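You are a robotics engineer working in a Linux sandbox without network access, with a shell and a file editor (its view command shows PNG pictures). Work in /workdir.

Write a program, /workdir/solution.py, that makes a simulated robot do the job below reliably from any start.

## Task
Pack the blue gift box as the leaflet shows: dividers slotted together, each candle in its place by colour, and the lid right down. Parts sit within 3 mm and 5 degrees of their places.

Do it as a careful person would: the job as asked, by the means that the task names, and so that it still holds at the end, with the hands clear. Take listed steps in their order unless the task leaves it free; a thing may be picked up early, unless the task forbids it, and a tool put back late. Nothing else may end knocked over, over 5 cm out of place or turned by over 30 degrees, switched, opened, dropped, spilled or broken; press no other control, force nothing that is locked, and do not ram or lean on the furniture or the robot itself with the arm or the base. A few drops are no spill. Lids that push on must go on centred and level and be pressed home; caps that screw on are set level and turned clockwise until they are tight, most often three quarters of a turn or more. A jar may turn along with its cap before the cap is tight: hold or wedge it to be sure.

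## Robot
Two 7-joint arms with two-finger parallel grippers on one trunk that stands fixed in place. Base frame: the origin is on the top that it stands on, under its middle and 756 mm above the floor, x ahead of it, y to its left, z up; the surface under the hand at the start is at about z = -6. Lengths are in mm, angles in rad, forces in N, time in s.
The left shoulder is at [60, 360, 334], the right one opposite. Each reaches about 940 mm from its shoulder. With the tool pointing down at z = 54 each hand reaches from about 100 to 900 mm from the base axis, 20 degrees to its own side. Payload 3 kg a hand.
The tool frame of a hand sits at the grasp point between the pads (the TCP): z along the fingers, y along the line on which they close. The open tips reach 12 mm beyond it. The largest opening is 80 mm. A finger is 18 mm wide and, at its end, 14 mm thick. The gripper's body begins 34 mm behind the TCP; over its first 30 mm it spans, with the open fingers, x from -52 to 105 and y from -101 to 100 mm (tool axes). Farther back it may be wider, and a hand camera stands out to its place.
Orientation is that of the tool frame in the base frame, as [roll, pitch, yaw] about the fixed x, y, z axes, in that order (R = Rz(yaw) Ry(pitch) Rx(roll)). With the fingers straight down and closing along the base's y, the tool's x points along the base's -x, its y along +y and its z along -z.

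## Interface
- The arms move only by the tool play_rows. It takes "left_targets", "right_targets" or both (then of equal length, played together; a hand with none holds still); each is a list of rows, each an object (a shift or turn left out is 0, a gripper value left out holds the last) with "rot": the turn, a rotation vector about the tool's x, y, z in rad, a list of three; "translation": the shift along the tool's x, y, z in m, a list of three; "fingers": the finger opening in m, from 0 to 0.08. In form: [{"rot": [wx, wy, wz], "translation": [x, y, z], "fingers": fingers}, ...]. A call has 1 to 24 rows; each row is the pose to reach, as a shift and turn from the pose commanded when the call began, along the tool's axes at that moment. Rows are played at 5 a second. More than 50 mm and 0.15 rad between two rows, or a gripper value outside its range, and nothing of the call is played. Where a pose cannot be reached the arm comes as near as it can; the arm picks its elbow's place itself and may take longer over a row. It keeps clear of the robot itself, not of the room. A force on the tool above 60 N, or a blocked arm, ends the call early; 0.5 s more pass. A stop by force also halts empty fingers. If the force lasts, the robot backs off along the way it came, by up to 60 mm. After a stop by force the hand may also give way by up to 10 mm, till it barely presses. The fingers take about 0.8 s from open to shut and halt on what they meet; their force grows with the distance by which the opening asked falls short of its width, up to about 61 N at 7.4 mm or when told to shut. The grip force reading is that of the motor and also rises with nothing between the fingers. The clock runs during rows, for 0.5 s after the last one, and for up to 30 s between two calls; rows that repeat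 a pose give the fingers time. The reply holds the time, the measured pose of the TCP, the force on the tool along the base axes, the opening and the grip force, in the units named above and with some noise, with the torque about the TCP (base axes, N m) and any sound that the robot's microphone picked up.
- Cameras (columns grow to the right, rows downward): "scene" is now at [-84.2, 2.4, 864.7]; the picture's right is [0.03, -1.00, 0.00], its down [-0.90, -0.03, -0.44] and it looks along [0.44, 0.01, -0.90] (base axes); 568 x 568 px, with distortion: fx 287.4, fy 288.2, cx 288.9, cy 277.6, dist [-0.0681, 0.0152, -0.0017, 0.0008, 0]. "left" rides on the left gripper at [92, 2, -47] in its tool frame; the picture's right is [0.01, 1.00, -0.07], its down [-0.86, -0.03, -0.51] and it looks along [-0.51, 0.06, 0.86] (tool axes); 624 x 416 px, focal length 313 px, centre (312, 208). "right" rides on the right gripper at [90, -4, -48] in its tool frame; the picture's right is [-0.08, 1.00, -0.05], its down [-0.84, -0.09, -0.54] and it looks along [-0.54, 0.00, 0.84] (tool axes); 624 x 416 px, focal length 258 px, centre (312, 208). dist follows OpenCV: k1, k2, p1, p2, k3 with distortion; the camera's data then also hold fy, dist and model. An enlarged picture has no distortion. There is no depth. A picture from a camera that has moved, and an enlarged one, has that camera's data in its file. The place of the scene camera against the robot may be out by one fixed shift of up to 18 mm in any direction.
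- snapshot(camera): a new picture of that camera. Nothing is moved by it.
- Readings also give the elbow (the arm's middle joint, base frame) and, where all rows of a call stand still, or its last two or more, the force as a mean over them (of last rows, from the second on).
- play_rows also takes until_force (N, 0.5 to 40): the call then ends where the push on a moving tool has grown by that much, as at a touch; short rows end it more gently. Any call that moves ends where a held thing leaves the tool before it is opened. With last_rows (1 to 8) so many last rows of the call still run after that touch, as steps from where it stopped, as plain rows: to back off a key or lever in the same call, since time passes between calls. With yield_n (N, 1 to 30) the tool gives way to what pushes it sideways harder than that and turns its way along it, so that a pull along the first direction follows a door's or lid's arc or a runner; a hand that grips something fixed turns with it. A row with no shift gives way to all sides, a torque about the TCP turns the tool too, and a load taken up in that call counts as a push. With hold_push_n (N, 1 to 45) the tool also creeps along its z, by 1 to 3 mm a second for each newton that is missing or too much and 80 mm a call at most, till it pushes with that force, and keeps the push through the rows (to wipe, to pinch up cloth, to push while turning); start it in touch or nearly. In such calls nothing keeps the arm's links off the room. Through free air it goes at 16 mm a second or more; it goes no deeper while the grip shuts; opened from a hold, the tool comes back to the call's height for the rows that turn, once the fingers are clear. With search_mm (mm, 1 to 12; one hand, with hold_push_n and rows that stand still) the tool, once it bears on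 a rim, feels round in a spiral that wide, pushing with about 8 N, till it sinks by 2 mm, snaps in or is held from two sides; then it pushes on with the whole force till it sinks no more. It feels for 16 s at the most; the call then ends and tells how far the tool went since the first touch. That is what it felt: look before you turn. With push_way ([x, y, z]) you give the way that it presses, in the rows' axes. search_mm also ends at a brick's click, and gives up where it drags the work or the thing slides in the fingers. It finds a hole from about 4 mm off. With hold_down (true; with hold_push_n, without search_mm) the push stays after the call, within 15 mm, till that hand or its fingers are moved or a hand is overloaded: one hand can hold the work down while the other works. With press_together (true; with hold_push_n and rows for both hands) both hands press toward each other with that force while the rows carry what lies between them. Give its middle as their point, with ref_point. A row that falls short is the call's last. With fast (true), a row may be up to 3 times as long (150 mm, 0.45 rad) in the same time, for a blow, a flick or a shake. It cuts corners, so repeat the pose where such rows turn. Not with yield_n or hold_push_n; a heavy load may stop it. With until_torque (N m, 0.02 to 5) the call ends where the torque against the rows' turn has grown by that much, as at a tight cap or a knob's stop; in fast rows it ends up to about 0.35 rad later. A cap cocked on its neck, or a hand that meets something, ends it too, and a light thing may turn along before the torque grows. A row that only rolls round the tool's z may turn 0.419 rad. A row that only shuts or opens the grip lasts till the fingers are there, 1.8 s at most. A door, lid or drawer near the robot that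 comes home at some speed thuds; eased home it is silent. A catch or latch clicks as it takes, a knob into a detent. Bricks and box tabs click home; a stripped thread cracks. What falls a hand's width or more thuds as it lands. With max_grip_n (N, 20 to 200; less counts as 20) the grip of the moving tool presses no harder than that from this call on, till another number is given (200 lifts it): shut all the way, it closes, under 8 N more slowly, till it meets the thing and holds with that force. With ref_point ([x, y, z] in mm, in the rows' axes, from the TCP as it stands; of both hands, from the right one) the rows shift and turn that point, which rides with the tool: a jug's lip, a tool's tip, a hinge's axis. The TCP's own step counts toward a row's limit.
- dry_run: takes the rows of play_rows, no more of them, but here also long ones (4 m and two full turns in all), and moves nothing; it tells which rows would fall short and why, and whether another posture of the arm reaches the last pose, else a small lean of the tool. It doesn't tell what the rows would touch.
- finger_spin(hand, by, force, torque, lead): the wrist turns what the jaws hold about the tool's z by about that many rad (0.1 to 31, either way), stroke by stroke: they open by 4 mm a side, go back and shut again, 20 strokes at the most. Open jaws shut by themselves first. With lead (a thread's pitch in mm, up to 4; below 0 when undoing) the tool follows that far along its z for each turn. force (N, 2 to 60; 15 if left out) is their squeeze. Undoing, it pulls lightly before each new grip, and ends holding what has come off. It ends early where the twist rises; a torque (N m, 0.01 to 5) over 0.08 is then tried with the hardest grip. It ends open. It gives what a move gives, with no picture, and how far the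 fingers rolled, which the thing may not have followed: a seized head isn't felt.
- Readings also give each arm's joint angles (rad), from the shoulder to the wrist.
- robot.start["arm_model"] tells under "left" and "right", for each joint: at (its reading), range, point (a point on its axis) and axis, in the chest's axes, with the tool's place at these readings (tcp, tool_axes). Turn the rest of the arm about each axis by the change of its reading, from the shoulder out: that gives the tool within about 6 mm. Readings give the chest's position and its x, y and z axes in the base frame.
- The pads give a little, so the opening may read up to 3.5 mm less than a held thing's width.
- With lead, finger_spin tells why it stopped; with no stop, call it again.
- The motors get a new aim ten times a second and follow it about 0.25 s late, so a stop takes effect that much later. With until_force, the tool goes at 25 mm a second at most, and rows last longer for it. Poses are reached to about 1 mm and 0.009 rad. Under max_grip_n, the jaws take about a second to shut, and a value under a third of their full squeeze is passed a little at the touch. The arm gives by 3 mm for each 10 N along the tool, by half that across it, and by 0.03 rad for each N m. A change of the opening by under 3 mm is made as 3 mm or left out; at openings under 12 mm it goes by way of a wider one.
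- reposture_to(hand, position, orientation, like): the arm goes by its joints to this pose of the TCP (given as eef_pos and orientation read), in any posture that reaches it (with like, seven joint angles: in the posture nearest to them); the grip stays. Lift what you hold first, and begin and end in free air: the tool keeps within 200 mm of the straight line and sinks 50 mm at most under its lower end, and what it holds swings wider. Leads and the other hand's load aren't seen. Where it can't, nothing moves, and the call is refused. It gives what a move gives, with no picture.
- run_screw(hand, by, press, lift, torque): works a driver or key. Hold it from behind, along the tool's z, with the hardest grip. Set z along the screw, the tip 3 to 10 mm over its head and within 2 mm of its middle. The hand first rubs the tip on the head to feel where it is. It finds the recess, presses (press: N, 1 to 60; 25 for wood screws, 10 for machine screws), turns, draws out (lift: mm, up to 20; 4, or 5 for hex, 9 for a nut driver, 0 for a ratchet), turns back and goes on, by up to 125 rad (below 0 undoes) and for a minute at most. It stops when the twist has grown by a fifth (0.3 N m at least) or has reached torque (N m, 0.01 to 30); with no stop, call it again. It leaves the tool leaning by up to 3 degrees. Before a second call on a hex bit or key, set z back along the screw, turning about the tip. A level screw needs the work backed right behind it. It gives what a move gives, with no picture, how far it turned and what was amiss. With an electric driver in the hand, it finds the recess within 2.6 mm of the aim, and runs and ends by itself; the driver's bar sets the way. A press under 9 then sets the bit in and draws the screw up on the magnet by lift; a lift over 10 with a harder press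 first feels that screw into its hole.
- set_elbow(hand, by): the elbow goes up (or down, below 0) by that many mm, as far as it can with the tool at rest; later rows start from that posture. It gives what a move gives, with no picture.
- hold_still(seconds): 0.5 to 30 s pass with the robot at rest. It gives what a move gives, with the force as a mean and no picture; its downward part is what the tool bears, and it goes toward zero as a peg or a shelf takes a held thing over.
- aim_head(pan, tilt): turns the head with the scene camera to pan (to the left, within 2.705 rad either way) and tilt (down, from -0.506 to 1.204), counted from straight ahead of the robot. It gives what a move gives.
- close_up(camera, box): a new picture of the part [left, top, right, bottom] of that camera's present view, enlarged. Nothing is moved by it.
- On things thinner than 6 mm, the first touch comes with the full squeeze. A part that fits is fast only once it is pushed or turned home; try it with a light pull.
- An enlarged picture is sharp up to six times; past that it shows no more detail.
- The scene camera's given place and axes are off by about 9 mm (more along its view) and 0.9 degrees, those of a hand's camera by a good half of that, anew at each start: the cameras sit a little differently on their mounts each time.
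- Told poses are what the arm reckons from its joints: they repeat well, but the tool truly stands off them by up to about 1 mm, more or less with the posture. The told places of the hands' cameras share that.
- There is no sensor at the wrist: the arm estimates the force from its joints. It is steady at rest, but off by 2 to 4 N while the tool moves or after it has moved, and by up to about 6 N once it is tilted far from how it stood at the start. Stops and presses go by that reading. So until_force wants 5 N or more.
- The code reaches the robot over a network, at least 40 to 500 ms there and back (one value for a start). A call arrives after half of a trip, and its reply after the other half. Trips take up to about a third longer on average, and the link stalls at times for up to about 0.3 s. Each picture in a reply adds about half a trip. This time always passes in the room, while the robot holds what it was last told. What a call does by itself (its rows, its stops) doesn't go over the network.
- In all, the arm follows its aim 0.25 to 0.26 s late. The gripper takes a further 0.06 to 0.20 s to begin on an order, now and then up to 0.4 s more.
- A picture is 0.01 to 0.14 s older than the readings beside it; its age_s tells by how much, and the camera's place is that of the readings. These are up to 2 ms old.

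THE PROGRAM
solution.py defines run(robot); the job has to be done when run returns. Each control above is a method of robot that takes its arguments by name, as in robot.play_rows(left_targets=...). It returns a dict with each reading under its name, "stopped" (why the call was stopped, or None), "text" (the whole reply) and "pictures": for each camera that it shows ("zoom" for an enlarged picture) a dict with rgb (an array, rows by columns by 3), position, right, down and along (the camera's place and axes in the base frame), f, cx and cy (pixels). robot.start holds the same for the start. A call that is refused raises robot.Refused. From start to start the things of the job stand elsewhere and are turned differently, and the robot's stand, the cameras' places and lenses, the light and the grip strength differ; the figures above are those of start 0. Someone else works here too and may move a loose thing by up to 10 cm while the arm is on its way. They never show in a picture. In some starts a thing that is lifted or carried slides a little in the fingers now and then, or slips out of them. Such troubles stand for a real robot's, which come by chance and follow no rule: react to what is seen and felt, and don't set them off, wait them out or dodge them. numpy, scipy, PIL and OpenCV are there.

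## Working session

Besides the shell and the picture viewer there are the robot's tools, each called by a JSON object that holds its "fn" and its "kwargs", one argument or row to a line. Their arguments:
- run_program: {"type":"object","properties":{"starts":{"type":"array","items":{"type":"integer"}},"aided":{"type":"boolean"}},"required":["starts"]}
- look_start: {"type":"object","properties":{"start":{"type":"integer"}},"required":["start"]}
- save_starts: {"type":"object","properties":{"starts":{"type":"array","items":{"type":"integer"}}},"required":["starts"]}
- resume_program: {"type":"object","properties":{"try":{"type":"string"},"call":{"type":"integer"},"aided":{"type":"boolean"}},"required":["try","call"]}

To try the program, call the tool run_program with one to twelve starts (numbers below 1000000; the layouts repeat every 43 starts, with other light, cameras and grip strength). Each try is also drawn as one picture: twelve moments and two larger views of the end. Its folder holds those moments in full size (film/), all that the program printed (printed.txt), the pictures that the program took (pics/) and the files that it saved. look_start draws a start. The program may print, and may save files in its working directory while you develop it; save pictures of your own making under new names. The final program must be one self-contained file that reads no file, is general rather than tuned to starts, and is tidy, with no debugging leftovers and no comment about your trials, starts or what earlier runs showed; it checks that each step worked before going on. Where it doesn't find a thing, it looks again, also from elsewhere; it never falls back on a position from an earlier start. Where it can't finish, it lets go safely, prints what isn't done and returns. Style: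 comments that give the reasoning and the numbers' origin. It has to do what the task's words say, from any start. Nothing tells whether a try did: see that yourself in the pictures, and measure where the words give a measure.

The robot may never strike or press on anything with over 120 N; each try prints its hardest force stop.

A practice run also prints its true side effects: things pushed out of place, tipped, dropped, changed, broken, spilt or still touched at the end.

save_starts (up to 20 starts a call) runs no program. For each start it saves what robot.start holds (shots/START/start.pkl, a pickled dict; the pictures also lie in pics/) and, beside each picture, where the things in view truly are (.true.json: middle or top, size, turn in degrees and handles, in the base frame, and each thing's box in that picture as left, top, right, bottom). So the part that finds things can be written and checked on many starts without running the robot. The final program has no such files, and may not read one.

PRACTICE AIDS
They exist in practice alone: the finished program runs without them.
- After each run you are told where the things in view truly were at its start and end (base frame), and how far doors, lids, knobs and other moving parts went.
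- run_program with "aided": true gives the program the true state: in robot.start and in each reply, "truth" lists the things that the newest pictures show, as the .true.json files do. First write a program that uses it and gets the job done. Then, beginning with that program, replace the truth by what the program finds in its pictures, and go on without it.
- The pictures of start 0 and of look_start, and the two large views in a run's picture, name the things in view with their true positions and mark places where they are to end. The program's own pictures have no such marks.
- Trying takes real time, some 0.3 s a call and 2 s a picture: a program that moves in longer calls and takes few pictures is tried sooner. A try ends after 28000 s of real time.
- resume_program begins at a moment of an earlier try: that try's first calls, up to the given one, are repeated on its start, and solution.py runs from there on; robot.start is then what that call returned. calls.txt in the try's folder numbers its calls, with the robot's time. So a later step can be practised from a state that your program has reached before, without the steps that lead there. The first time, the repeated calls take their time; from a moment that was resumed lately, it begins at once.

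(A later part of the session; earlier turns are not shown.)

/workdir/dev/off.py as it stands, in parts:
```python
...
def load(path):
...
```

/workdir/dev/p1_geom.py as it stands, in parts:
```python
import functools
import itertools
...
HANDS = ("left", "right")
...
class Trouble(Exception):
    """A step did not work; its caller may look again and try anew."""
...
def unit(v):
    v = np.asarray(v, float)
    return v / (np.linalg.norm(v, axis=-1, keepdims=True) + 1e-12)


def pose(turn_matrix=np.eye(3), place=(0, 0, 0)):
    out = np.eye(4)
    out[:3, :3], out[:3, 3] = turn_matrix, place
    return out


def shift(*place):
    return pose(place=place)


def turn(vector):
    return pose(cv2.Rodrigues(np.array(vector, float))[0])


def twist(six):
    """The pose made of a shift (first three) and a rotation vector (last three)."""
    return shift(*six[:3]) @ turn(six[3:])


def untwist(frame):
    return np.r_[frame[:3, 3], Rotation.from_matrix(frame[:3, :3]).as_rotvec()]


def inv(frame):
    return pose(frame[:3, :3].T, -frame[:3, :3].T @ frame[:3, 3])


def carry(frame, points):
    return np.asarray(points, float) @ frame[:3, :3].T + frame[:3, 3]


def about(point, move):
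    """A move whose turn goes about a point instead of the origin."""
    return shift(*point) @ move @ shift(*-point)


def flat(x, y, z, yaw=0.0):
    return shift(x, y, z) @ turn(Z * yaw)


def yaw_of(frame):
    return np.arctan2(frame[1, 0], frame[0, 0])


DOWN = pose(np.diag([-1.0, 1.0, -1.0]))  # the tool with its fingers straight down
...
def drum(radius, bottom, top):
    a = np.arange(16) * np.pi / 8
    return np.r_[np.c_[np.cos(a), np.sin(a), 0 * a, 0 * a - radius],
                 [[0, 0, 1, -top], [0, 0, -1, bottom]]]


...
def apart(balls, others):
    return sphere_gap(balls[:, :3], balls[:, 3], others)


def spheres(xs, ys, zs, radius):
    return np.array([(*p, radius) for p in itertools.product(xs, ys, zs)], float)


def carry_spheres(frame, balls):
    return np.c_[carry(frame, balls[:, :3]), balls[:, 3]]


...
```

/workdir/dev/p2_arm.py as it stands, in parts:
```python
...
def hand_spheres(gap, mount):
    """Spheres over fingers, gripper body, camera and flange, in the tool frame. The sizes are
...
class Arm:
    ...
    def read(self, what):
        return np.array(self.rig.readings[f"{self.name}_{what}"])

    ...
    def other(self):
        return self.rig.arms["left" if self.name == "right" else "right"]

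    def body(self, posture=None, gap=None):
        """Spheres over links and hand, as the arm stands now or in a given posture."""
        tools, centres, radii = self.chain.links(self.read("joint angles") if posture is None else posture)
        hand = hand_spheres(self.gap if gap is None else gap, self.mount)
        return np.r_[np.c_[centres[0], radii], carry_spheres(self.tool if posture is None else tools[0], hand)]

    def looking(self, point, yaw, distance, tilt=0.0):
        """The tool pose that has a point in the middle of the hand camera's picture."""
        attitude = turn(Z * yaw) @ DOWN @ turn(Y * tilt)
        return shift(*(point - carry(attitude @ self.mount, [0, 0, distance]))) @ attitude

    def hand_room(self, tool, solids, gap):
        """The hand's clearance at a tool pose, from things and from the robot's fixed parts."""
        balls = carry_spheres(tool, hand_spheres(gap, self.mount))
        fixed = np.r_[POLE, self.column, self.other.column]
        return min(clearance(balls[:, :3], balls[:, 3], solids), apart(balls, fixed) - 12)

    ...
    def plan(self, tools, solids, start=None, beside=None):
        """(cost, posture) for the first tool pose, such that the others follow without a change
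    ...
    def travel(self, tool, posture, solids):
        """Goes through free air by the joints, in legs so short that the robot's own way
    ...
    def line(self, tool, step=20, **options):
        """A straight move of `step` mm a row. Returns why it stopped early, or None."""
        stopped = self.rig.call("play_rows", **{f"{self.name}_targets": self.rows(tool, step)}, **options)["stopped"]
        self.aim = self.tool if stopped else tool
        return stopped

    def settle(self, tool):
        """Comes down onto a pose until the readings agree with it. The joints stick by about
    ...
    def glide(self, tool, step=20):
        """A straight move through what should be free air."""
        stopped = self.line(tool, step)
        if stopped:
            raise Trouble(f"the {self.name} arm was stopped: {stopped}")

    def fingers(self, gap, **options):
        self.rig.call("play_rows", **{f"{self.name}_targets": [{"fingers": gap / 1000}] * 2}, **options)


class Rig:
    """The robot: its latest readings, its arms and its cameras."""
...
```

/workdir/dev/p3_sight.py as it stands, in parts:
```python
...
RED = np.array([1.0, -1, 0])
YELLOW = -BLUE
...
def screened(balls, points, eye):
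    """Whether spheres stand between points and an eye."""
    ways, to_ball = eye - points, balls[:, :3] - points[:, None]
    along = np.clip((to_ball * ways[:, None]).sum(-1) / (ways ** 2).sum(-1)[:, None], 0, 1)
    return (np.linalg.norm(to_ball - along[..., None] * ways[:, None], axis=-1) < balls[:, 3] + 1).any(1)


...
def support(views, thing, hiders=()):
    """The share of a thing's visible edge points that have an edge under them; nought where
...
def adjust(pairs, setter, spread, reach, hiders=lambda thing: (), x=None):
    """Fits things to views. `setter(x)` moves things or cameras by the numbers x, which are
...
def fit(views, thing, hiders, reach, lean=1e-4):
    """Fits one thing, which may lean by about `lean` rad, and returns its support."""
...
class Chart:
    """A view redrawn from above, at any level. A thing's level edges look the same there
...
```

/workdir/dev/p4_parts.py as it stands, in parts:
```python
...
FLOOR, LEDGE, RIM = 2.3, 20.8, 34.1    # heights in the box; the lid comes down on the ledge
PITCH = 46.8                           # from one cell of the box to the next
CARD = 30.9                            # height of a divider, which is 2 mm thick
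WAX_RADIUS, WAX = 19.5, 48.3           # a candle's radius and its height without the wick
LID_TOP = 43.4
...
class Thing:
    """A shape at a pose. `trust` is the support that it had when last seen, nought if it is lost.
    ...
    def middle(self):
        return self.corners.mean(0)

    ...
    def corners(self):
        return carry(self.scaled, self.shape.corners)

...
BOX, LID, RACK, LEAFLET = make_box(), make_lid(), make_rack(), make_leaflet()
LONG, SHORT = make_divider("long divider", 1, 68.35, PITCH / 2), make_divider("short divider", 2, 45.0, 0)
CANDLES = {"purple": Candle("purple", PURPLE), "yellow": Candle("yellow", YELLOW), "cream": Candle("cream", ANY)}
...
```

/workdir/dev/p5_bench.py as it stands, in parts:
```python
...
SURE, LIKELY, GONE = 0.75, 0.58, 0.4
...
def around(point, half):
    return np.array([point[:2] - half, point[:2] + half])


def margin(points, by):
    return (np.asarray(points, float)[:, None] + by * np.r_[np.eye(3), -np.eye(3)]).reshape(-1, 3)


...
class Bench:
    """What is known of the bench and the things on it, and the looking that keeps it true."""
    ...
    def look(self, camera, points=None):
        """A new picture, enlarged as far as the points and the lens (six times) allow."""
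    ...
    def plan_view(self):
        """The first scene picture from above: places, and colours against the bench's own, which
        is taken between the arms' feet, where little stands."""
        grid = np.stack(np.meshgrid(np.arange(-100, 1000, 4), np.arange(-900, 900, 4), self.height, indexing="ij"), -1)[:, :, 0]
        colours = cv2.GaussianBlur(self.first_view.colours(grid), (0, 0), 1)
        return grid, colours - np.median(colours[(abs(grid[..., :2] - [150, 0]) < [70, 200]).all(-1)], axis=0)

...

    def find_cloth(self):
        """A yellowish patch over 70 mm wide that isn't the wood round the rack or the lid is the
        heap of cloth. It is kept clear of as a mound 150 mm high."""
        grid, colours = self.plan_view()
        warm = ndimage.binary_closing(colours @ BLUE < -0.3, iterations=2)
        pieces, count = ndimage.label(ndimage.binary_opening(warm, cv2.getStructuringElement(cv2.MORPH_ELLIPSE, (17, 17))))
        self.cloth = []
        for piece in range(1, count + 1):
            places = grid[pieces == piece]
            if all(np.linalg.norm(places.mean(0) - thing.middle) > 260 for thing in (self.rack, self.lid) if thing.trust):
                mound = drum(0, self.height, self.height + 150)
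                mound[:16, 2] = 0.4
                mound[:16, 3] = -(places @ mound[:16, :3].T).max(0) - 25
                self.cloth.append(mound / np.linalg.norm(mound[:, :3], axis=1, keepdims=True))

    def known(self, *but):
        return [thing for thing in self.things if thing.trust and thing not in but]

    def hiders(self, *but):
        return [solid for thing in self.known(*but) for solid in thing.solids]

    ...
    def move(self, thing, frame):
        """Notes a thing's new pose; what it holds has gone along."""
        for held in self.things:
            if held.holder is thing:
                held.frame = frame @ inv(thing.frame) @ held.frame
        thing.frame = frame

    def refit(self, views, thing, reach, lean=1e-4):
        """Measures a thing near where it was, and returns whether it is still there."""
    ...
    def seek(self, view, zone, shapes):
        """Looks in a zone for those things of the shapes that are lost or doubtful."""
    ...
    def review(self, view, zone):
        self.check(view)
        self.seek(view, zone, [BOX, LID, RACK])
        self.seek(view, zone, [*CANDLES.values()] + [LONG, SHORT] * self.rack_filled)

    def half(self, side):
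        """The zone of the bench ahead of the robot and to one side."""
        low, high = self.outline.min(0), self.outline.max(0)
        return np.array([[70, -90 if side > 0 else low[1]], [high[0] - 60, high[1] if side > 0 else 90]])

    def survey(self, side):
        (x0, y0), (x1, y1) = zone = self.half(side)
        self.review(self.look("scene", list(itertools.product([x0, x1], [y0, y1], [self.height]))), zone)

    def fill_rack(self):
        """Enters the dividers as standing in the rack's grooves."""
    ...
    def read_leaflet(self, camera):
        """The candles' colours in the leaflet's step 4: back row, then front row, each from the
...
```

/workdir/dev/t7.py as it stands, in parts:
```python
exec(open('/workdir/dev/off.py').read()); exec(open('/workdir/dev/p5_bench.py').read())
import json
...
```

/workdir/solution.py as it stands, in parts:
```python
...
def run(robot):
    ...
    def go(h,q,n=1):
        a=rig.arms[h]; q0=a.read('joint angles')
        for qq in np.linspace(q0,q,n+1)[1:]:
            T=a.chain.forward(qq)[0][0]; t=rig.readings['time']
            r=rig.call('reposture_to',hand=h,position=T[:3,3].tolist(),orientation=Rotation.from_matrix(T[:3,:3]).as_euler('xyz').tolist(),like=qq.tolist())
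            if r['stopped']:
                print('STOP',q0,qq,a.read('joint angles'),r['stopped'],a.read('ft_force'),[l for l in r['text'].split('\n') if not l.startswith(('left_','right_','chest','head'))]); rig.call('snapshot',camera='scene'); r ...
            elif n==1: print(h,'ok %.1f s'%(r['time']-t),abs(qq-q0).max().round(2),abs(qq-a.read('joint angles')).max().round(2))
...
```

```bash
cd /workdir && python3 - <<'E'
s=open('dev/p5_bench.py').read()
old=s[s.index("    def find_cloth"):s.index("    def known(")]
s=s.replace(old,'''    def find_cloth(self):
        """The yellowest patch over 70 mm wide is the heap of cloth, unless it is the wood round
        the rack or the lid. It is kept clear of as a mound 150 mm high."""
        grid, colours = self.plan_view()
        warm = ndimage.binary_closing(colours @ YELLOW > 0.3, iterations=2) & (grid[..., 0] > 100)
        pieces, count = ndimage.label(ndimage.binary_opening(warm, cv2.getStructuringElement(cv2.MORPH_ELLIPSE, (17, 17))))
        self.cloth = []
        if not count:
            return
        places = grid[pieces == 1 + np.argmax(ndimage.mean(colours @ (YELLOW - RED / 2), pieces, range(1, count + 1)))]
        if all(np.linalg.norm(places.mean(0) - thing.middle) > 200 for thing in (self.rack, self.lid) if thing.trust):
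            mound = drum(0, self.height, self.height + 150)
            mound[:16, 2] = 0.4
            mound[:16, 3] = -(places @ mound[:16, :3].T).max(0) - 20
            self.cloth = [mound / np.linalg.norm(mound[:, :3], axis=1, keepdims=True)]

''')
open('dev/p5_bench.py','w').write(s)
E
cat > dev/p6_job.py <<'E'


# ------------------------------------------------------------------- grips

HOVER = 75   # how far short of a grip the hand stops to look: the part then fills its picture
CARRY = 95   # a carried part's foot over the bench: 20 mm over the lid's bow, the highest part


def likenesses(shape):
    """The turns after which a part is the same."""
    count = 24 if isinstance(shape, Candle) else 2
    return [turn(Z * 2 * np.pi * k / count) for k in range(count)]


def packing_grips(shape):
    """(drawback, tool pose in the part's frame, width there) of the grips that a part can be
    packed with. The tips reach 15 mm down: a candle stands 16 mm out of the box."""
    scale = Thing.set_scale
    if shape is LID:
        points, width = [(0, 0, LID_TOP * scale + 14)], 18 * scale   # by the knot: it is too wide for the jaws
    elif shape is LONG:
        points, width = [(0, 0, CARD * scale - 3)], 2
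    elif shape is SHORT:
        points, width = [(x, 0, CARD * scale - 3) for x in (-15, 15)], 2   # beside the long one that it crosses
    else:
        points, width = [(0, 0, WAX * scale - 1.5)], 2 * WAX_RADIUS * scale
    return [(4 * abs(tilt), shift(*point) @ DOWN @ turn(Y * tilt), width)
            for tilt in (0, 0.2, -0.2, 0.4, -0.4, 0.6, -0.6) for point in points]


def backed(tool, by):
    return tool @ shift(0, 0, -by)


def raised(tool, by):
    return shift(0, 0, by) @ tool


def load_spheres(part, grip):
    """Spheres over a part, in the frame of the tool that grips it."""
    low, high = part.shape.low * part.scale, part.shape.high * part.scale
    radius = max(8, min(high - low) / 2)
    rows = [np.linspace(min(a + radius, (a + b) / 2), max(b - radius, (a + b) / 2), int(np.ceil((b - a) / radius / 1.5)))
            for a, b in zip(low, high)]
    return carry_spheres(inv(grip), spheres(*rows, radius * 1.15))


Reach = collections.namedtuple("Reach", "cost arm grip opening posture")


# ----------------------------------------------------------------- the job

class Packer:
    def __init__(self, robot):
        self.rig = Rig(robot)
        self.bench = Bench(self.rig)
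        self.arms = list(self.rig.arms.values())

    # Going about

    def go(self, arm, tool, posture):
        """Goes to a pose; if the other arm is in the way and idle, that one makes room."""
        try:
            arm.travel(tool, posture, self.bench.solids())
        except Blocked:
            if len(arm.other.load):
                raise
            self.park(arm.other)
            arm.travel(tool, posture, self.bench.solids())

    def go_to_any(self, arm, tools, keep_off=np.zeros((0, 4))):
        """Goes to the first of the poses that can be held with ease. Returns whether it did."""
        solids, beside = self.bench.solids(), np.r_[arm.other.body(), keep_off]
        for tool in tools:
            if arm.hand_room(tool, solids, 80) > 15:
                cost, posture = arm.plan([tool], solids, beside=beside)
                if cost < 6 and apart(arm.body(posture), beside) > 25:
                    with contextlib.suppress(Blocked):
                        arm.travel(tool, posture, solids)
                        return True
        return False

    def park(self, arm):
        """High on its own side: out of the head's sight, with its own camera looking round its foot."""
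        if not self.go_to_any(arm, [flat(320, arm.side * y, 330, -arm.side * 2.2) @ DOWN for y in range(520, 200, -50)]):
            raise Trouble(f"the {arm.name} arm can't get out of the way")

    def withdraw(self, arm):
        """The hands may start close to the wall and the leaflet: up and straight back comes first."""
        arm.glide(raised(arm.aim, max(0, 330 - arm.aim[2, 3])), 40)
        arm.glide(shift(min(0, 400 - arm.aim[0, 3]), 0, 0) @ arm.aim, 40)

    # Finding things

    def overview(self, arm, point):
        """Looks over the bench round a point with a hand's camera."""
        yaws = -arm.side * np.array([2.2, 1.6, 0.8, 0])
        if self.go_to_any(arm, [arm.looking(point, yaw, 380) for yaw in yaws]):
            self.bench.review(self.bench.look(arm.name), around(point, 200))

    def search(self, found):
        """Looks from one place after another, until `found()`."""
        bench = self.bench
        for arm in sorted(self.arms, key=lambda arm: -arm.side * arm.tool[1, 3]):
            self.park(arm)
        for arm in self.arms:
            if bench.leaflet.trust < SURE:
                (_, y0), (x1, y1) = bench.half(arm.side)
                zone = [[x1 - 250, y0], [x1, y1]]
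                bench.seek(bench.look("scene", margin([[x1 - 100, y, 130] for y in (y0, y1)], 170)), zone, [LEAFLET])
        for arm in self.arms:
            bench.survey(arm.side)
        for arm in self.arms:
            if not found():
                bench.review(bench.look(arm.name), bench.half(arm.side))
        bench.find_cloth()
        for x, y in ((200, 330), (330, 60), (480, 380), (130, 100), (300, 520)):
            for arm in self.arms:
                if not found():
                    self.overview(arm, np.array([x, arm.side * y, bench.height]))

    def sighting(self, camera):
        """A view of the box, with the box fitted to that view alone."""
        bench = self.bench
        view = bench.look(camera, margin(bench.box.corners, 30))
        guesses = Chart(view, around(bench.box.middle, 50), 2.5, 1.1 * BOX.radius).guesses(
            BOX, flat(0, 0, bench.height, yaw_of(bench.box.frame) - 0.12), 0.24)
        for _, frame in sorted(guesses, key=lambda guess: -guess[0])[:3]:
            box = Thing(BOX, frame)
            if (fit([view], box, bench.hiders(bench.box), 8, 0.02) or 0) >= LIKELY:
                return [(camera, view, box)]
        return []

    def calibrate(self, arm):
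        """The box is looked at from three sides, from afar and aslant: the turns show where the
        camera sits on the hand, the distances show the box's true size."""
        sightings = []
        for yaw, distance, tilt in ((2.4, 200, 0), (0.8, 200, 0), (-0.8, 200, 0), (0.8, 220, 0.45),
                                    (0.8, 340, 0), (1.6, 340, -0.4)):
            if self.go_to_any(arm, [arm.looking(self.bench.box.middle, -arm.side * (yaw + more), distance + farther, tilt)
                                    for farther in (0, 60, 120) for more in (0, -0.3, 0.3)]):
                sightings += self.sighting(arm.name)
        if len(sightings) < 5:
            raise Trouble(f"the {arm.name} camera didn't see enough of the box")
        self.bench.calibrate(sightings + self.sighting("scene"))

    def prepare(self):
        bench = self.bench
        for arm in self.arms:
            self.withdraw(arm)
        self.search(lambda: bench.box.trust)
        for arm in self.arms:
            self.calibrate(arm)
            self.park(arm)
        for thing in bench.known(bench.box):
            thing.trust = 0.0
        self.search(lambda: all(thing.trust for thing in bench.things if thing.shape not in (LONG, SHORT)))
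        bench.fill_rack()

    # Planning

    def best_reach(self, arm, part, frame, grips, opening, way):
        """The easiest of the grips on a part at a pose; `way(tool, mm)` leads away from it."""
        near, far = self.bench.solids(part), self.bench.solids()
        best = Reach(np.inf, arm, None, opening, None)
        for grip in grips:
            tool = frame @ grip
            room = min(arm.hand_room(way(tool, by), near, opening) for by in (0, 12, 30, HOVER))
            tight = 3 * np.exp(-room / 3)
            if room > 0.7 and tight < best.cost:
                cost, posture = arm.plan([way(tool, HOVER), tool], far)
                if cost + tight < best.cost:
                    best = Reach(cost + tight, arm, grip, opening, posture)
        return best

    def plan_packing(self, part, seat):
        """(take, put): how one hand can take the part where it is and put it in its seat."""
        best, least = None, np.inf
        for drawback, grip, width in packing_grips(part.shape):
            grips = [same @ grip for same in likenesses(part.shape)]
            for arm in self.arms:
                crossing = max(0, -arm.side * part.middle[1] / 100)
                if drawback + crossing + 1 > least:
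                    continue
                take = min((self.best_reach(arm, part, part.frame, grips, width + more, backed) for more in (16, 10)),
                           key=lambda reach: reach.cost - reach.opening / 50)
                if drawback + crossing + take.cost < least:
                    put = self.best_reach(arm, part, self.bench.box.frame @ seat, grips, max(13, width + 6), raised)
                    if drawback + crossing + take.cost + put.cost < least:
                        best, least = (take, put), drawback + crossing + take.cost + put.cost
        return best

    def post_watch(self, part, seat, put, keep_off):
        """Sends the idle hand to where its camera sees the part go in, from low down and across
        the working hand's own line of sight."""
        bench, watcher = self.bench, put.arm.other
        frame = raised(bench.box.frame @ seat, 35)
        worker = carry_spheres(frame @ put.grip, hand_spheres(put.opening, put.arm.mount))
        spots = carry(Thing(part.shape, frame).scaled, part.shape.rows[::3, :3])

        def worth(tool):
            eye = (tool @ watcher.mount)[:3, 3]
            across = abs(unit((eye - frame[:3, 3]) * [1, 1, 0]) @ (frame @ put.grip)[:3, 1])
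            return 0.5 * across - screened(worker, spots, eye).mean() - np.linalg.norm((tool - watcher.tool)[:3, 3]) / 3000

        tools = [watcher.looking(bench.box.middle + 30 * Z, -watcher.side * yaw, distance, tilt)
                 for tilt, distance in ((-0.5, 330), (-0.35, 380)) for yaw in np.arange(0.4, 2.9, 0.3)]
        if not self.go_to_any(watcher, sorted(tools, key=worth, reverse=True), np.r_[keep_off, put.arm.body(put.posture)]):
            self.park(watcher)

    # Handling

    def sight(self, arm, part, whole):
        """Measures a part with the camera of the hand that is coming for it. Returns how far it
        is from where it was thought to be."""
        bench, before = self.bench, part.corners
        thing = part.holder if part.holder is bench.rack else part
        view = bench.look(arm.name, None if whole else margin(thing.corners, 12))
        if not bench.refit([view], thing, 10 if whole else 4):
            thing.trust = 0.0
        if whole or not thing.trust:
            bench.review(view, around(part.middle, 150))
        return np.linalg.norm(part.corners - before, axis=1).max() if thing.trust else np.inf

    def take(self, part, reach):
        arm, bench = reach.arm, self.bench
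        self.go(arm, backed(part.frame @ reach.grip, HOVER), reach.posture)
        arm.fingers(80)
        if self.sight(arm, part, True) > 20:
            raise Trouble(f"the {part.shape.name} isn't where it was")
        arm.glide(backed(part.frame @ reach.grip, 45), 10)
        if self.sight(arm, part, False) > 6:
            raise Trouble(f"the {part.shape.name} isn't where it was")
        arm.fingers(reach.opening)
        tool = part.frame @ reach.grip
        arm.glide(backed(tool, 25), 10)
        if arm.line(tool, 4, until_force=9):
            arm.line(backed(tool, HOVER))
            raise Trouble(f"the fingers met something on the way to the {part.shape.name}")
        arm.fingers(0, max_grip_n=40)
        grip = inv(part.frame) @ arm.tool
        part.holder, arm.load = arm, load_spheres(part, grip)
        arm.glide(raised(arm.aim, bench.height + CARRY - part.corners[:, 2].min()), 8)
        return grip

    def measure(self, arm, part, grip, reach):
        """Measures the box and the held part together in both hands' cameras, so that what the
        cameras' poses err by drops out. Returns the grip as it truly is."""
        bench, box = self.bench, self.bench.box
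        part.frame = arm.tool @ inv(grip)
        points = margin(np.r_[box.corners, part.corners], 6 + reach)
        views = [bench.look(arm.name, points), bench.look(arm.other.name, points)]
        box_frame, watch_frame = box.frame, views[1].frame

        def setter(x):
            bench.move(box, box_frame @ flat(*x[:4]))
            part.frame = arm.tool @ twist(x[4:10]) @ inv(grip)
            views[1].frame = about(box_frame[:3, 3], twist(x[10:])) @ watch_frame

        spread = [5, 5, 1, 0.05] + [3, 0.7, 3, 0.01, 0.1, 0.01] + [1.5] * 3 + [0.004] * 3
        adjust(list(itertools.product(views, (box, part))), setter, spread, reach, bench.hiders)
        return inv(part.frame) @ arm.tool

    def put(self, part, seat, reach, grip):
        arm, bench, box = reach.arm, self.bench, self.bench.box
        # Of the turns that leave the part the same, the one that gives the planned tool pose.
        same = min(likenesses(part.shape), key=lambda same: np.linalg.norm((same @ grip - reach.grip)[:3, :3]))
        seat = seat @ same
        self.go(arm, raised(box.frame @ seat @ grip, CARRY - seat[2, 3]), reach.posture)
        rim = RIM * part.scale - seat[2, 3]
        for height, within in ((rim + 30, 5), (rim + 5, 2)):
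            arm.glide(raised(box.frame @ seat @ grip, height), 8)
            grip = self.measure(arm, part, grip, within)
        arm.settle(raised(box.frame @ seat @ grip, rim + 4))
        grip = self.measure(arm, part, grip, 1.5)
        stopped = arm.line(raised(arm.aim, -rim - 6), 2, until_force=8)
        short = (inv(box.frame @ seat) @ arm.tool @ inv(grip))[2, 3]
        print("lowered", stopped, short, arm.read("ft_force"))
        self.measure(arm, part, grip, 2)
        arm.fingers(reach.opening)
        part.holder, part.frame, arm.load = box, box.frame @ seat, np.zeros((0, 4))
        arm.glide(raised(arm.aim, HOVER), 10)
        arm.fingers(80)
        views = [bench.look(name, margin(np.r_[box.corners, part.corners], 8)) for name in HANDS]

    def pack(self, shape, seat):
        part = next(thing for thing in self.bench.known() if thing.shape is shape and thing.holder is not self.bench.box)
        take, put = self.plan_packing(part, seat)
        self.post_watch(part, seat, put, take.arm.body(take.posture))
        self.put(part, seat, put, self.take(part, take))

    def work(self):
        self.prepare()
        order = self.bench.read_leaflet("scene")
        scale = Thing.set_scale
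        steps = [(LONG, flat(0, 0, FLOOR * scale))]
        steps += [(SHORT, flat(x * PITCH * scale, 0, FLOOR * scale, np.pi / 2)) for x in (-0.5, 0.5)]
        cells = itertools.product((0.5, -0.5), (-1, 0, 1))
        steps += [(CANDLES[colour], flat(x * PITCH * scale, y * PITCH * scale, FLOOR * scale)) for colour, (y, x) in zip(order, cells)]
        steps += [(LID, flat(0, 0, LEDGE * scale))]
        for shape, seat in steps:
            self.pack(shape, seat)


def run(robot):
    Packer(robot).work()
E
sed -i 's/^import functools/import collections\nimport contextlib\nimport functools/' dev/p1_geom.py
cat > dev/dbg.py <<'E'


# ======================= development wrapper (not part of the final program)
import pickle as _pk, time as _time, traceback as _tb
np.set_printoptions(precision=2, suppress=True, linewidth=200)
_S = dict(n=0, t=0)
class _Rec:
    def __init__(s, robot): s.r, s.start, s.Refused, s.log = robot, robot.start, robot.Refused, []
    def __getattr__(s, name):
        def f(**kw):
            _S['n'] += 1
            try: rep = getattr(s.r, name)(**kw)
            except s.Refused as e:
                s.log.append((name, kw, str(e))); print('#%d REFUSED' % _S['n'], name, e); raise
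            s.log.append((name, kw, dict(rep, pictures={c: {k: v for k, v in p.items() if k != 'rgb'} for c, p in rep.get('pictures', {}).items()})))
            _S['t'] = rep.get('time', _S['t'])
            extra = [l for l in rep['text'].split('\n') if 'sound' in l or 'microphone' in l]
            if rep.get('stopped') or extra: print('#%d' % _S['n'], name, 'STOP', str(rep.get('stopped'))[:110], extra)
            return rep
        return f
def _fmt(a):
    if isinstance(a, Thing): return '%s@%s' % (a.shape.name, a.middle.round())
    if isinstance(a, (Arm, Shape)): return a.name
    if isinstance(a, Reach): return 'R(%s %.1f o%.0f)' % (a.arm.name, a.cost, a.opening)
    if isinstance(a, np.ndarray): return str((untwist(a) * [1, 1, 1, 57.3, 57.3, 57.3]).round(1)) if a.shape == (4, 4) else str(a.round(1)) if a.size < 8 else '.'
    if isinstance(a, (tuple, list)): return '(' + ','.join(map(_fmt, a)) + ')'
    if isinstance(a, float): return '%.2f' % a
    return str(a) if isinstance(a, (str, int, bool, type(None), np.bool_)) else '.'
def _spy(cls, name, after=None, args=True):
    old = getattr(cls, name, None)
    if old is None: return
    def new(self, *a, **k):
        pre = ' '.join(map(_fmt, a)) if args else ''
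        try: r = old(self, *a, **k)
        except Trouble as e:
            if not getattr(e, 'shown', 0): print('#%d t%.0f %s %s !! %s' % (_S['n'], _S['t'], name, pre, e)); e.shown = 1
            raise
        print('#%d t%.0f %s %s ->' % (_S['n'], _S['t'], name, pre), after(self, r, *a) if after else _fmt(r))
        return r
    setattr(cls, name, new)
_V = []
_look = Bench.look
def _look2(self, camera, points=None):
    v = _look(self, camera, points); v.n = _S['n']; _V.append(v); del _V[:-6]; return v
Bench.look = _look2
def _meas(self, r, arm, part, *a):
    b = self.bench
    return '%s box %s grip %s sup %s gap %.1f' % (part.shape.name, _fmt(b.box.frame), _fmt(inv(arm.tool) @ part.frame @ turn(Z * (yaw_of(arm.tool @ DOWN) - yaw_of(part.frame))) @ DOWN), _fmt([support([v], t, b.hiders(t)) for t in (b.box, part) for v in _V[-2:]]), arm.gap)
_spy(Packer, 'measure', _meas, False)
_spy(Packer, 'search', lambda s, r, *a: '; '.join('%s %.2f%s' % (_fmt(t), t.trust, '' if t.frame[2, 2] > .9 else ' LYING') for t in s.bench.things), False)
_spy(Packer, 'calibrate', lambda s, r, arm: '%s scene %s scale %.4f box %s' % (_fmt(s.bench.corrections[arm.name]), _fmt(s.bench.corrections['scene']), Thing.set_scale, _fmt(s.bench.box.frame)))
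for _n in ('plan_packing', 'plan_turning', 'sight', 'take', 'put', 'pack', 'hand_over', 'lower', 'inspect', 'press', 'rescue'): _spy(Packer, _n)
_spy(Bench, 'read_leaflet')
_run = run
def run(robot):
    rec = _Rec(robot); t0 = _time.process_time()
    try: _run(rec)
    except Exception: _tb.print_exc(file=__import__('sys').stdout)
    finally:
        if not hasattr(robot, 'replay'): _pk.dump((dict(robot.start), rec.log), open('rec.pkl', 'wb'))
        print('END calls %d sim %.0f s cpu %.0f s' % (_S['n'], _S['t'], _time.process_time() - t0))
E
cat > mk.sh <<'E'
#!/bin/sh
cd /workdir; cat dev/p1_geom.py dev/p2_arm.py dev/p3_sight.py dev/p4_parts.py dev/p5_bench.py dev/p6_job.py $1 > solution.py; python3 -c "import ast;ast.parse(open('solution.py').read())"; wc -l solution.py
E
chmod +x mk.sh; ./mk.sh dev/dbg.py
```

```text
1496 solution.py
```

{"fn": "run_program", "kwargs": {
  "starts": [3]
}}

```text
start 3: the program ran to its end; ended at 94 s after 60 calls; force stops 0; side effects: gift long is still touched; picture: runs/010_start3/film.png
truly, at the start (base frame, mm): gift box middle [414.0, 16.0, 8.0], turned -94.0 degrees; long divider middle [285.0, 322.0, 20.0], turned 90.0 degrees; short divider middle [329.0, 322.0, 20.0], turned 90.0 degrees; short divider middle [373.0, 322.0, 20.0], turned 90.0 degrees; purple votive middle [402.0, 215.0, 30.0], turned -38.0 degrees; cream votive middle [349.0, 445.0, 30.0], turned 84.0 degrees; yellow votive middle [274.0, -362.0, 30.0], turned -151.0 degrees; yellow votive middle [213.0, -148.0, 19.0], turned 110.0 degrees; cream votive middle [213.0, -227.0, 19.0], turned -63.0 degrees; purple votive middle [434.0, 423.0, 30.0], turned 147.0 degrees; gift box lid middle [454.0, -239.0, 33.0],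 turned -74.0 degrees; gift box leaflet middle [657.0, -286.0, 123.0], turned -86.0 degrees; yellow t-shirt middle [630.0, 114.0, 37.0], its own corners (two of the hem, then the upper outer ends) [[530.0, 149.0, -8.0], [562.0, 133.0, -8.0], [536.0, 68.0, 21.0], [537.0, 82.0, -5.0]], the middle of its top edge [690.0, 97.0, 69.0], 12% lying open; lid board middle [390.0, -261.0, -4.0], turned -89.0 degrees; divider board middle [368.0, 322.0, 2.0], turned -90.0 degrees
truly, at the end (base frame, mm): gift box middle [414.0, 16.0, 8.0], turned -94.0 degrees; long divider middle [285.0, 323.0, 103.0], turned 90.0 degrees; short divider middle [329.0, 322.0, 20.0], turned 90.0 degrees; short divider middle [373.0, 322.0, 20.0], turned 90.0 degrees; purple votive middle [402.0, 215.0, 30.0], turned -38.0 degrees; cream votive middle [349.0, 445.0, 30.0], turned 84.0 degrees; yellow votive middle [274.0, -362.0, 30.0], turned -151.0 degrees; yellow votive middle [213.0, -148.0, 19.0], turned 110.0 degrees; cream votive middle [213.0, -227.0, 19.0], turned -63.0 degrees; purple votive middle [434.0, 423.0, 30.0], turned 147.0 degrees; gift box lid middle [454.0, -239.0, 33.0], turned -74.0 degrees; divider board middle [368.0, 322.0, 2.0], turned -90.0 degrees; lid board middle [390.0, -261.0, -4.0], turned -89.0 degrees; yellow t-shirt middle [630.0, 114.0, 37.0], its own corners (two of the hem, then the upper outer ends) [[530.0, 149.0, -8.0], [562.0, 133.0, -8.0], [536.0, 68.0, 21.0], [537.0, 82.0, -5.0]], the middle of its top edge [690.0, 97.0, 69.0], 12% lying open; gift box leaflet middle [657.0, -286.0, 123.0], turned -86.0 degrees
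ue -> 5.51
#54 t85 sight left long divider@[285. 322.  19.] False -> 0.22
#59 t94 take long divider@[284. 320.  24.] R(left 3.3 o18) -> [   0.1    0.3   28.     0.2 -168.5   -0.1]
#60 REFUSED reposture_to it found no way there; nothing moved
#60 t94 put long divider@[285. 322.  19.] [0.  0.  2.3 0.  0.  0. ] R(left 1.0 o13) [   0.1    0.3   28.     0.2 -168.5   -0.1] !! reposture_to was refused: it found no way there; nothing moved
Traceback (most recent call last):
  File "solution.py", line 421, in call
    reply = getattr(self.robot, control)(**arguments)
  File "solution.py", line 1447, in f
    try: rep = getattr(s.r, name)(**kw)
               ~~~~~~~~~~~~~~~~~~^^^^^^
Refused: it found no way there; nothing moved

The above exception was the direct cause of the following exception:

Traceback (most recent call last):
  File "solution.py", line 1492, in run
    try: _run(rec)
         ~~~~^^^^^
  File "solution.py", line 1435, in run
    Packer(robot).work()
    ~~~~~~~~~~~~~~~~~~^^
  File "solution.py", line 1431, in work
    self.pack(shape, seat)
    ~~~~~~~~~^^^^^^^^^^^^^
  File "solution.py", line 1469, in new
    try: r = old(self, *a, **k)
             ~~~^^^^^^^^^^^^^^^
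  File "solution.py", line 1419, in pack
    self.put(part, seat, put, self.take(part, take))
    ~~~~~~~~^^^^^^^^^^^^^^^^^^^^^^^^^^^^^^^^^^^^^^^^
  File "solution.py", line 1469, in new
    try: r = old(self, *a, **k)
             ~~~^^^^^^^^^^^^^^^
  File "solution.py", line 1398, in put
    self.go(arm, raised(box.frame @ seat @ grip, CARRY - seat[2, 3]), reach.posture)
    ~~~~~~~^^^^^^^^^^^^^^^^^^^^^^^^^^^^^^^^^^^^^^^^^^^^^^^^^^^^^^^^^^^^^^^^^^^^^^^^^
  File "solution.py", line 1193, in go
    arm.travel(tool, posture, self.bench.solids())
    ~~~~~~~~~~^^^^^^^^^^^^^^^^^^^^^^^^^^^^^^^^^^^^
  File "solution.py", line 365, in travel
    reply = self.rig.call("reposture_to", hand=self.name, position=places[i].tolist(),
  File "solution.py", line 423, in call
    raise Trouble(f"{control} was refused: {refusal}") from refusal
<run_path>.Trouble: reposture_to was refused: it found no way there; nothing moved
END calls 60 sim 94 s cpu 14 s
```

```bash
cd /workdir && head -12 runs/010_start3/printed.txt | cut -c1-700; cat > dev/replay.py <<'E'
"""replay(run) -> fake robot that gives back the recorded replies"""
import pickle,glob,numpy as np,sys
from PIL import Image
class End(BaseException): pass
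class Fake:
    replay=True
    class Refused(Exception): pass
    def __init__(s,run,upto=10**9):
        s.run=run; s.start,s.log=pickle.load(open(run+'/rec.pkl','rb')); s.i=0; s.upto=upto
        s.pics=sorted(glob.glob(run+'/pics/*_zoom.png'),key=lambda f:int(f.split('/')[-1].split('_')[0])); s.k=0
    def __getattr__(s,name):
        def f(**kw):
            if s.i>=min(len(s.log),s.upto): raise End()
            n,k,rep=s.log[s.i]; s.i+=1
            if n!=name or k.get('camera')!=kw.get('camera'): print('DIVERGED at',s.i,n,name); raise End()
            if isinstance(rep,str): raise s.Refused(rep)
            rep=dict(rep)
            if 'zoom' in rep['pictures']: rep['pictures']={'zoom':dict(rep['pictures']['zoom'],rgb=np.array(Image.open(s.pics[s.k]).convert('RGB')))}; s.k+=1
            return rep
        return f
def find(tag): return sorted(glob.glob(f'/workdir/runs/{tag}' if '_' in tag else f'/workdir/runs/*_start{tag}'))[-1]
E
python3 - <<'E'
import pickle
s,log=pickle.load(open('/workdir/runs/010_start3/rec.pkl','rb'))
print(log[-1][1]); print(log[-2][2]['text']); print(log[-3][2]['text'])
E
```

```text
#10 t16 search  -> box@[435.  -8.  26.] 0.73; rack@[356. 296.  19.] 0.96; lid@[ 480. -266.   32.] 0.83; leaflet@[ 673. -311.  141.] 0.99; long divider@[ 0.  0. 15.] 0.00; short divider@[ 0.  0. 15.] 0.00; short divider@[ 0.  0. 15.] 0.00; purple candle@[435. 192.  25.] 0.94; purple candle@[470. 401.  24.] 0.89; yellow candle@[ 237. -170.   24.] 0.96; yellow candle@[ 301. -391.   23.] 0.90; cream candle@[380. 421.  29.] 0.83; cream candle@[ 235. -248.   24.] 0.90
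#23 t39 calibrate left -> [-0.7  2.6 -3.3 -0.3  0.9 -0.6] scene [-8.1 21.  -1.2 -0.3 -1.  -0.4] scale 1.0045 box [414.2  16.1  -9.3   0.    0.   85.9]
#37 t61 calibrate right -> [-4.6  5.1  0.8 -0.4 -0.3 -0.1] scene [-5.2 21.1 -0.7 -0.3 -1.1 -0.5] scale 1.0035 box [414.3  15.8  -8.2   0.    0.   85.9]
#44 t66 search  -> box@[412.  16.  13.] 0.75; rack@[327. 319.  11.] 0.94; lid@[ 461. -241.   15.] 0.83; leaflet@[ 653. -285.  125.] 0.99; long divider@[-0.  0. 16.] 0.00; short divider@[ 0.  0. 16.] 0.00; short divider@[ 0.  0. 16.] 0.00; purple candle@[438. 425.  19.] 0.95; purple candle@[403. 215.  22.] 0.92; yellow candle@[ 212. -148.   18.] 0.98; yellow candle@[ 277. -364.   18.] 0.89; cream candle@[348. 443.  25.] 0.83; cream candle@[ 212. -225.   19.] 0.94
#45 t66 read_leaflet scene -> (yellow,cream,purple,purple,cream,yellow)
#45 t66 plan_packing long divider@[284. 320.  24.] [0.  0.  2.3 0.  0.  0. ] -> (R(left 3.3 o18),R(left 1.0 o13))
#52 t83 sight left long divider@[284. 320.  24.] True -> 5.51
#54 t85 sight left long divider@[285. 322.  19.] False -> 0.22
#59 t94 take long divider@[284. 320.  24.] R(left 3.3 o18) -> [   0.1    0.3   28.     0.2 -168.5   -0.1]
#60 REFUSED reposture_to it found no way there; nothing moved
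#60 t94 put long divider@[285. 322.  19.] [0.  0.  2.3 0.  0.  0. ] R(left 1.0 o13) [   0.1    0.3   28.     0.2 -168.5   -0.1] !! reposture_to was refused: it found no way there; nothing moved
Traceback (most recent call last):Traceback (most recent call last):
  File "<stdin>", line 2, in <module>
FileNotFoundError: [Errno 2] No such file or directory: '/workdir/runs/010_start3/rec.pkl'
```

```bash
cd /workdir && ls -la runs/010_start3 . | head -40; tail -5 runs/010_start3/calls.txt; ls runs/010_start3/pics | tail -4; ls -la runs/007_start6
```

```text
.:
total 2912
drwxr-xr-x  7 agent agent    4096 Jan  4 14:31 .
drwxr-xr-x 22 root  root     4096 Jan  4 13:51 ..
drwxr-xr-x  3 agent agent    4096 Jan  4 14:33 dev
-rw-r--r--  1 agent agent 2350005 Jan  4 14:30 m.png
-rw-r--r--  1 agent agent  473839 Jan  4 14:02 m2.png
-rwxr-xr-x  1 agent agent     217 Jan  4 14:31 mk.sh
-rw-r--r--  1 agent agent     533 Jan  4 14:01 mont.py
drwxr-xr-x  2 agent agent    4096 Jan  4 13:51 pics
drwxr-xr-x 21 agent agent    4096 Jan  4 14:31 runs
drwxr-xr-x 33 agent agent    4096 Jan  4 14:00 shots
-rw-r--r--  1 agent agent     440 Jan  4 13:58 show_truth.py
-rw-r--r--  1 agent agent   75464 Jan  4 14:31 solution.py
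drwxr-xr-x  3 agent agent    4096 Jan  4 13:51 start0
-rw-r--r--  1 agent agent   34901 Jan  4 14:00 truth_all.txt

runs/010_start3:
total 1284
drwxr-xr-x  4 agent agent    4096 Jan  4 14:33 .
drwxr-xr-x 21 agent agent    4096 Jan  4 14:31 ..
-rw-r--r--  1 agent agent    1211 Jan  1  1970 calls.txt
drwxr-xr-x  2 agent agent    4096 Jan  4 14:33 film
-rw-r--r--  1 agent agent 1210066 Jan  1  1970 film.png
drwxr-xr-x  2 agent agent    4096 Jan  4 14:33 pics
-rw-r--r--  1 agent agent    3974 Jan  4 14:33 printed.txt
-rw-r--r--  1 agent agent   75464 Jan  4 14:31 solution.py
55 86.1 s play_rows
56 87.2 s play_rows
57 89.2 s play_rows
58 90.8 s play_rows
59 93.5 s play_rows
064_zoom.json
064_zoom.png
066_zoom.json
066_zoom.png
total 33940
drwxr-xr-x  4 agent agent     4096 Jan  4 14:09 .
drwxr-xr-x 21 agent agent     4096 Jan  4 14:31 ..
-rw-r--r--  1 agent agent     1388 Jan  1  1970 calls.txt
drwxr-xr-x  2 agent agent     4096 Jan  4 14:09 film
-rw-r--r--  1 agent agent  1223031 Jan  1  1970 film.png
-rw-r--r--  1 agent agent 33480204 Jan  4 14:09 log.pkl
drwxr-xr-x  2 agent agent     4096 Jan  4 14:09 pics
-rw-r--r--  1 agent agent      375 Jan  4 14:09 printed.txt
-rw-r--r--  1 agent agent    21831 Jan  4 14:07 solution.py
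```

```bash
cd /workdir && sed -i "s/if not hasattr(robot, 'replay'):/if type(robot).__name__ != 'Fake':/; s/print('#%d REFUSED' % _S\['n'\], name, e)/print('#%d REFUSED' % _S['n'], name, e, {k: np.round(v, 2).tolist() for k, v in kw.items() if k in ('position', 'like')})/; s/except Exception: _tb.print_exc(file=__import__('sys').stdout)/except Trouble as e: print('TROUBLE', e)\n    except Exception: print('CRASH', _tb.format_exc()[-700:])/" dev/dbg.py && ./mk.sh dev/dbg.py; wc -l dev/p*.py
```

```text
1497 solution.py
  213 dev/p1_geom.py
  217 dev/p2_arm.py
  285 dev/p3_sight.py
  159 dev/p4_parts.py
  255 dev/p5_bench.py
  306 dev/p6_job.py
 1435 total
```

View /workdir/runs/010_start3/film.png

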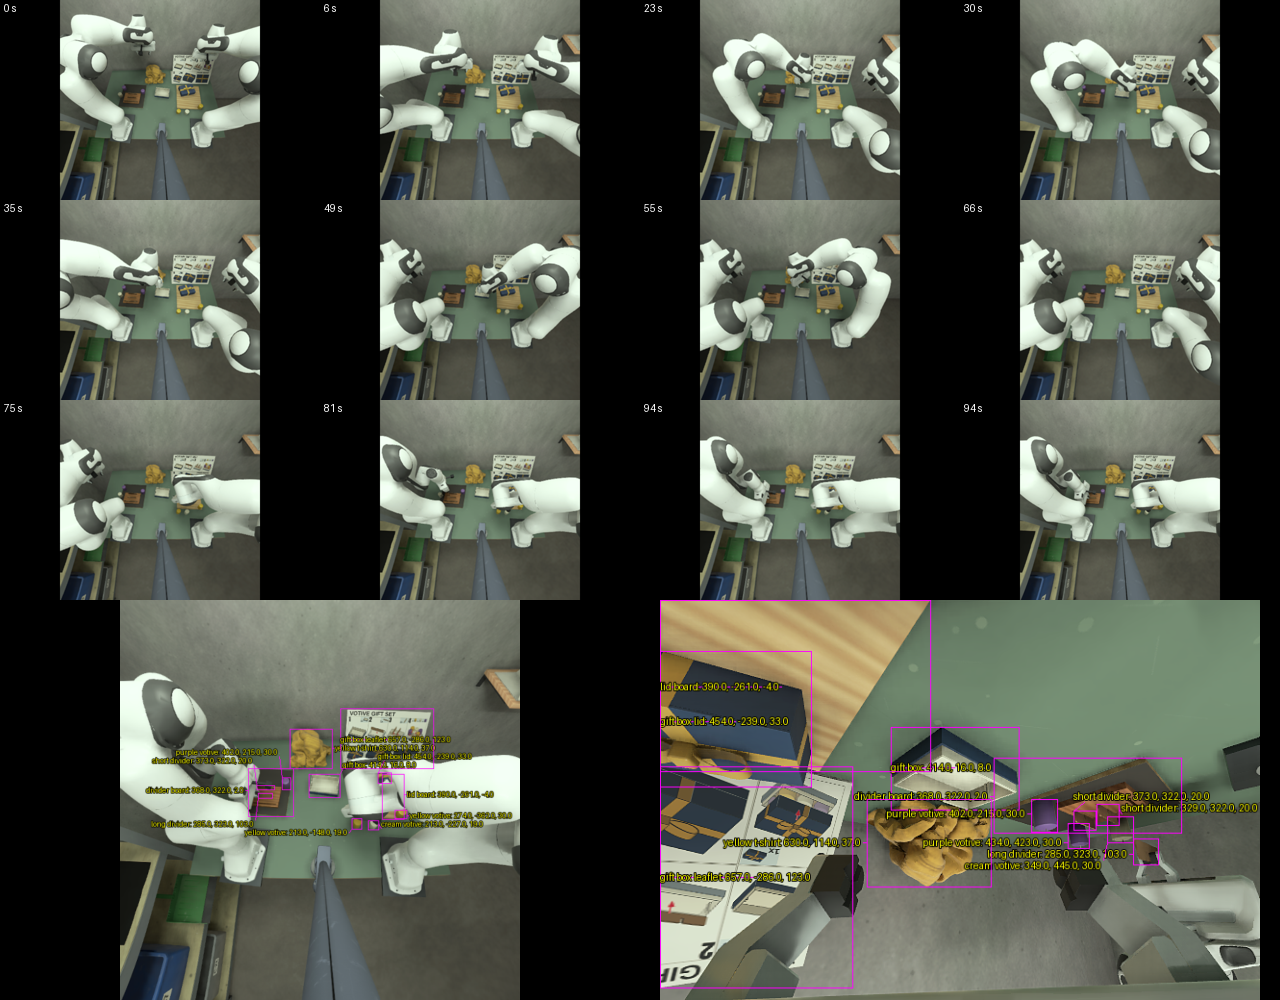

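```bash
cd /workdir && cat > /tmp/t.py <<'E'

np.set_printoptions(precision=2,suppress=True,linewidth=200)
def run(robot):
    s=robot.start; print([k for k in s])
    r=robot.hold_still(seconds=.5)
    q=np.array(r['left_joint angles']); p=np.array(r['left_eef_pos']); o=r['left_orientation']; print(q,p,o,r['left_finger_gap'],r.get('right_joint angles'),r.get('right_eef_pos'))
    def t(name,pos,**k):
        try: r=robot.reposture_to(hand='left',position=list(pos),orientation=o,**k); print(name,'ok',np.array(r['left_joint angles']),r['time'])
        except robot.Refused as e: print(name,e)
    t('same',p,like=list(q)); t('x+20',p+[20,0,0],like=list(q)); t('far',[414,16,p[2]],like=list(q)); t('far nolike',[414,16,p[2]]); t('up',p+[0,0,60],like=list(q)); t('far',[414,16,p[2]+60],like=list(q)); t('low',[414,16,p[2]])
E
cat dev/p1_geom.py /tmp/t.py > solution.py
```

```text
(no output)
```

{"fn": "resume_program", "kwargs": {
  "try": "010_start3",
  "call": 59
}}

```text
start 3: the program ran to its end; ended at 98 s after 8 calls; force stops 0; side effects: gift long is still touched; picture: runs/011_start3/film.png
truly, at the start (base frame, mm): gift box middle [414.0, 16.0, 8.0], turned -94.0 degrees; long divider middle [285.0, 322.0, 20.0], turned 90.0 degrees; short divider middle [329.0, 322.0, 20.0], turned 90.0 degrees; short divider middle [373.0, 322.0, 20.0], turned 90.0 degrees; purple votive middle [402.0, 215.0, 30.0], turned -38.0 degrees; cream votive middle [349.0, 445.0, 30.0], turned 84.0 degrees; yellow votive middle [274.0, -362.0, 30.0], turned -151.0 degrees; yellow votive middle [213.0, -148.0, 19.0], turned 110.0 degrees; cream votive middle [213.0, -227.0, 19.0], turned -63.0 degrees; purple votive middle [434.0, 423.0, 30.0],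 turned 147.0 degrees; gift box lid middle [454.0, -239.0, 33.0], turned -74.0 degrees; gift box leaflet middle [657.0, -286.0, 123.0], turned -86.0 degrees; yellow t-shirt middle [630.0, 114.0, 37.0], its own corners (two of the hem, then the upper outer ends) [[530.0, 149.0, -8.0], [562.0, 133.0, -8.0], [536.0, 68.0, 21.0], [537.0, 82.0, -5.0]], the middle of its top edge [690.0, 97.0, 69.0], 12% lying open; lid board middle [390.0, -261.0, -4.0], turned -89.0 degrees; divider board middle [368.0, 322.0, 2.0], turned -90.0 degrees
truly, at the end (base frame, mm): gift box middle [414.0, 16.0, 8.0], turned -94.0 degrees; long divider middle [285.0, 323.0, 160.0], turned 89.0 degrees; short divider middle [329.0, 322.0, 20.0], turned 90.0 degrees; short divider middle [373.0, 322.0, 20.0], turned 90.0 degrees; purple votive middle [402.0, 215.0, 30.0], turned -38.0 degrees; cream votive middle [349.0, 445.0, 30.0], turned 84.0 degrees; yellow votive middle [274.0, -362.0, 30.0], turned -151.0 degrees; yellow votive middle [213.0, -148.0, 19.0], turned 110.0 degrees; cream votive middle [213.0, -227.0, 19.0], turned -63.0 degrees; purple votive middle [434.0, 423.0, 30.0], turned 147.0 degrees; gift box lid middle [454.0, -239.0, 33.0], turned -74.0 degrees; divider board middle [368.0, 322.0, 2.0], turned -90.0 degrees; lid board middle [390.0, -261.0, -4.0], turned -89.0 degrees; yellow t-shirt middle [630.0, 114.0, 37.0], its own corners (two of the hem, then the upper outer ends) [[530.0, 149.0, -8.0], [562.0, 133.0, -8.0], [536.0, 68.0, 21.0], [537.0, 82.0, -5.0]], the middle of its top edge [690.0, 97.0, 69.0], 12% lying open; gift box leaflet middle [657.0, -286.0, 123.0], turned -86.0 degrees
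['stopped', 'text', 'time', 'left_eef_pos', 'left_orientation', 'left_ft_force', 'left_torque', 'left_finger_gap', 'left_gripper_force', 'left_joint angles', 'left_elbow', 'right_eef_pos', 'right_orientation', 'right_ft_force', 'right_torque', 'right_finger_gap', 'right_gripper_force', 'right_joint angles', 'right_elbow', "left joints allow a turn about the tool's z of", 'chest position', 'chest axes', 'head pan, tilt', 'pictures', 'arm_model']
[-0.24  0.06  0.05  2.76 -2.64 -0.41 -2.24] [284.7 322.8 114.4] [3.14, -0.201, -1.574] 1.7 [0.449, -0.297, 0.78, 2.861, 2.498, -0.075, -1.957] [256.4, -123.6, 163.4]
same ok [-0.24  0.06  0.05  2.76 -2.64 -0.41 -2.24] 95.5
x+20 ok [-0.22  0.1   0.05  2.69 -2.66 -0.43 -2.19] 96.3
far it found no way there; nothing moved
far nolike it found no way there; nothing moved
up ok [ 0.26 -0.13 -0.36  2.73 -2.86 -0.57 -1.92] 98.0
far it found no way there; nothing moved
low it found no way there; nothing moved
```

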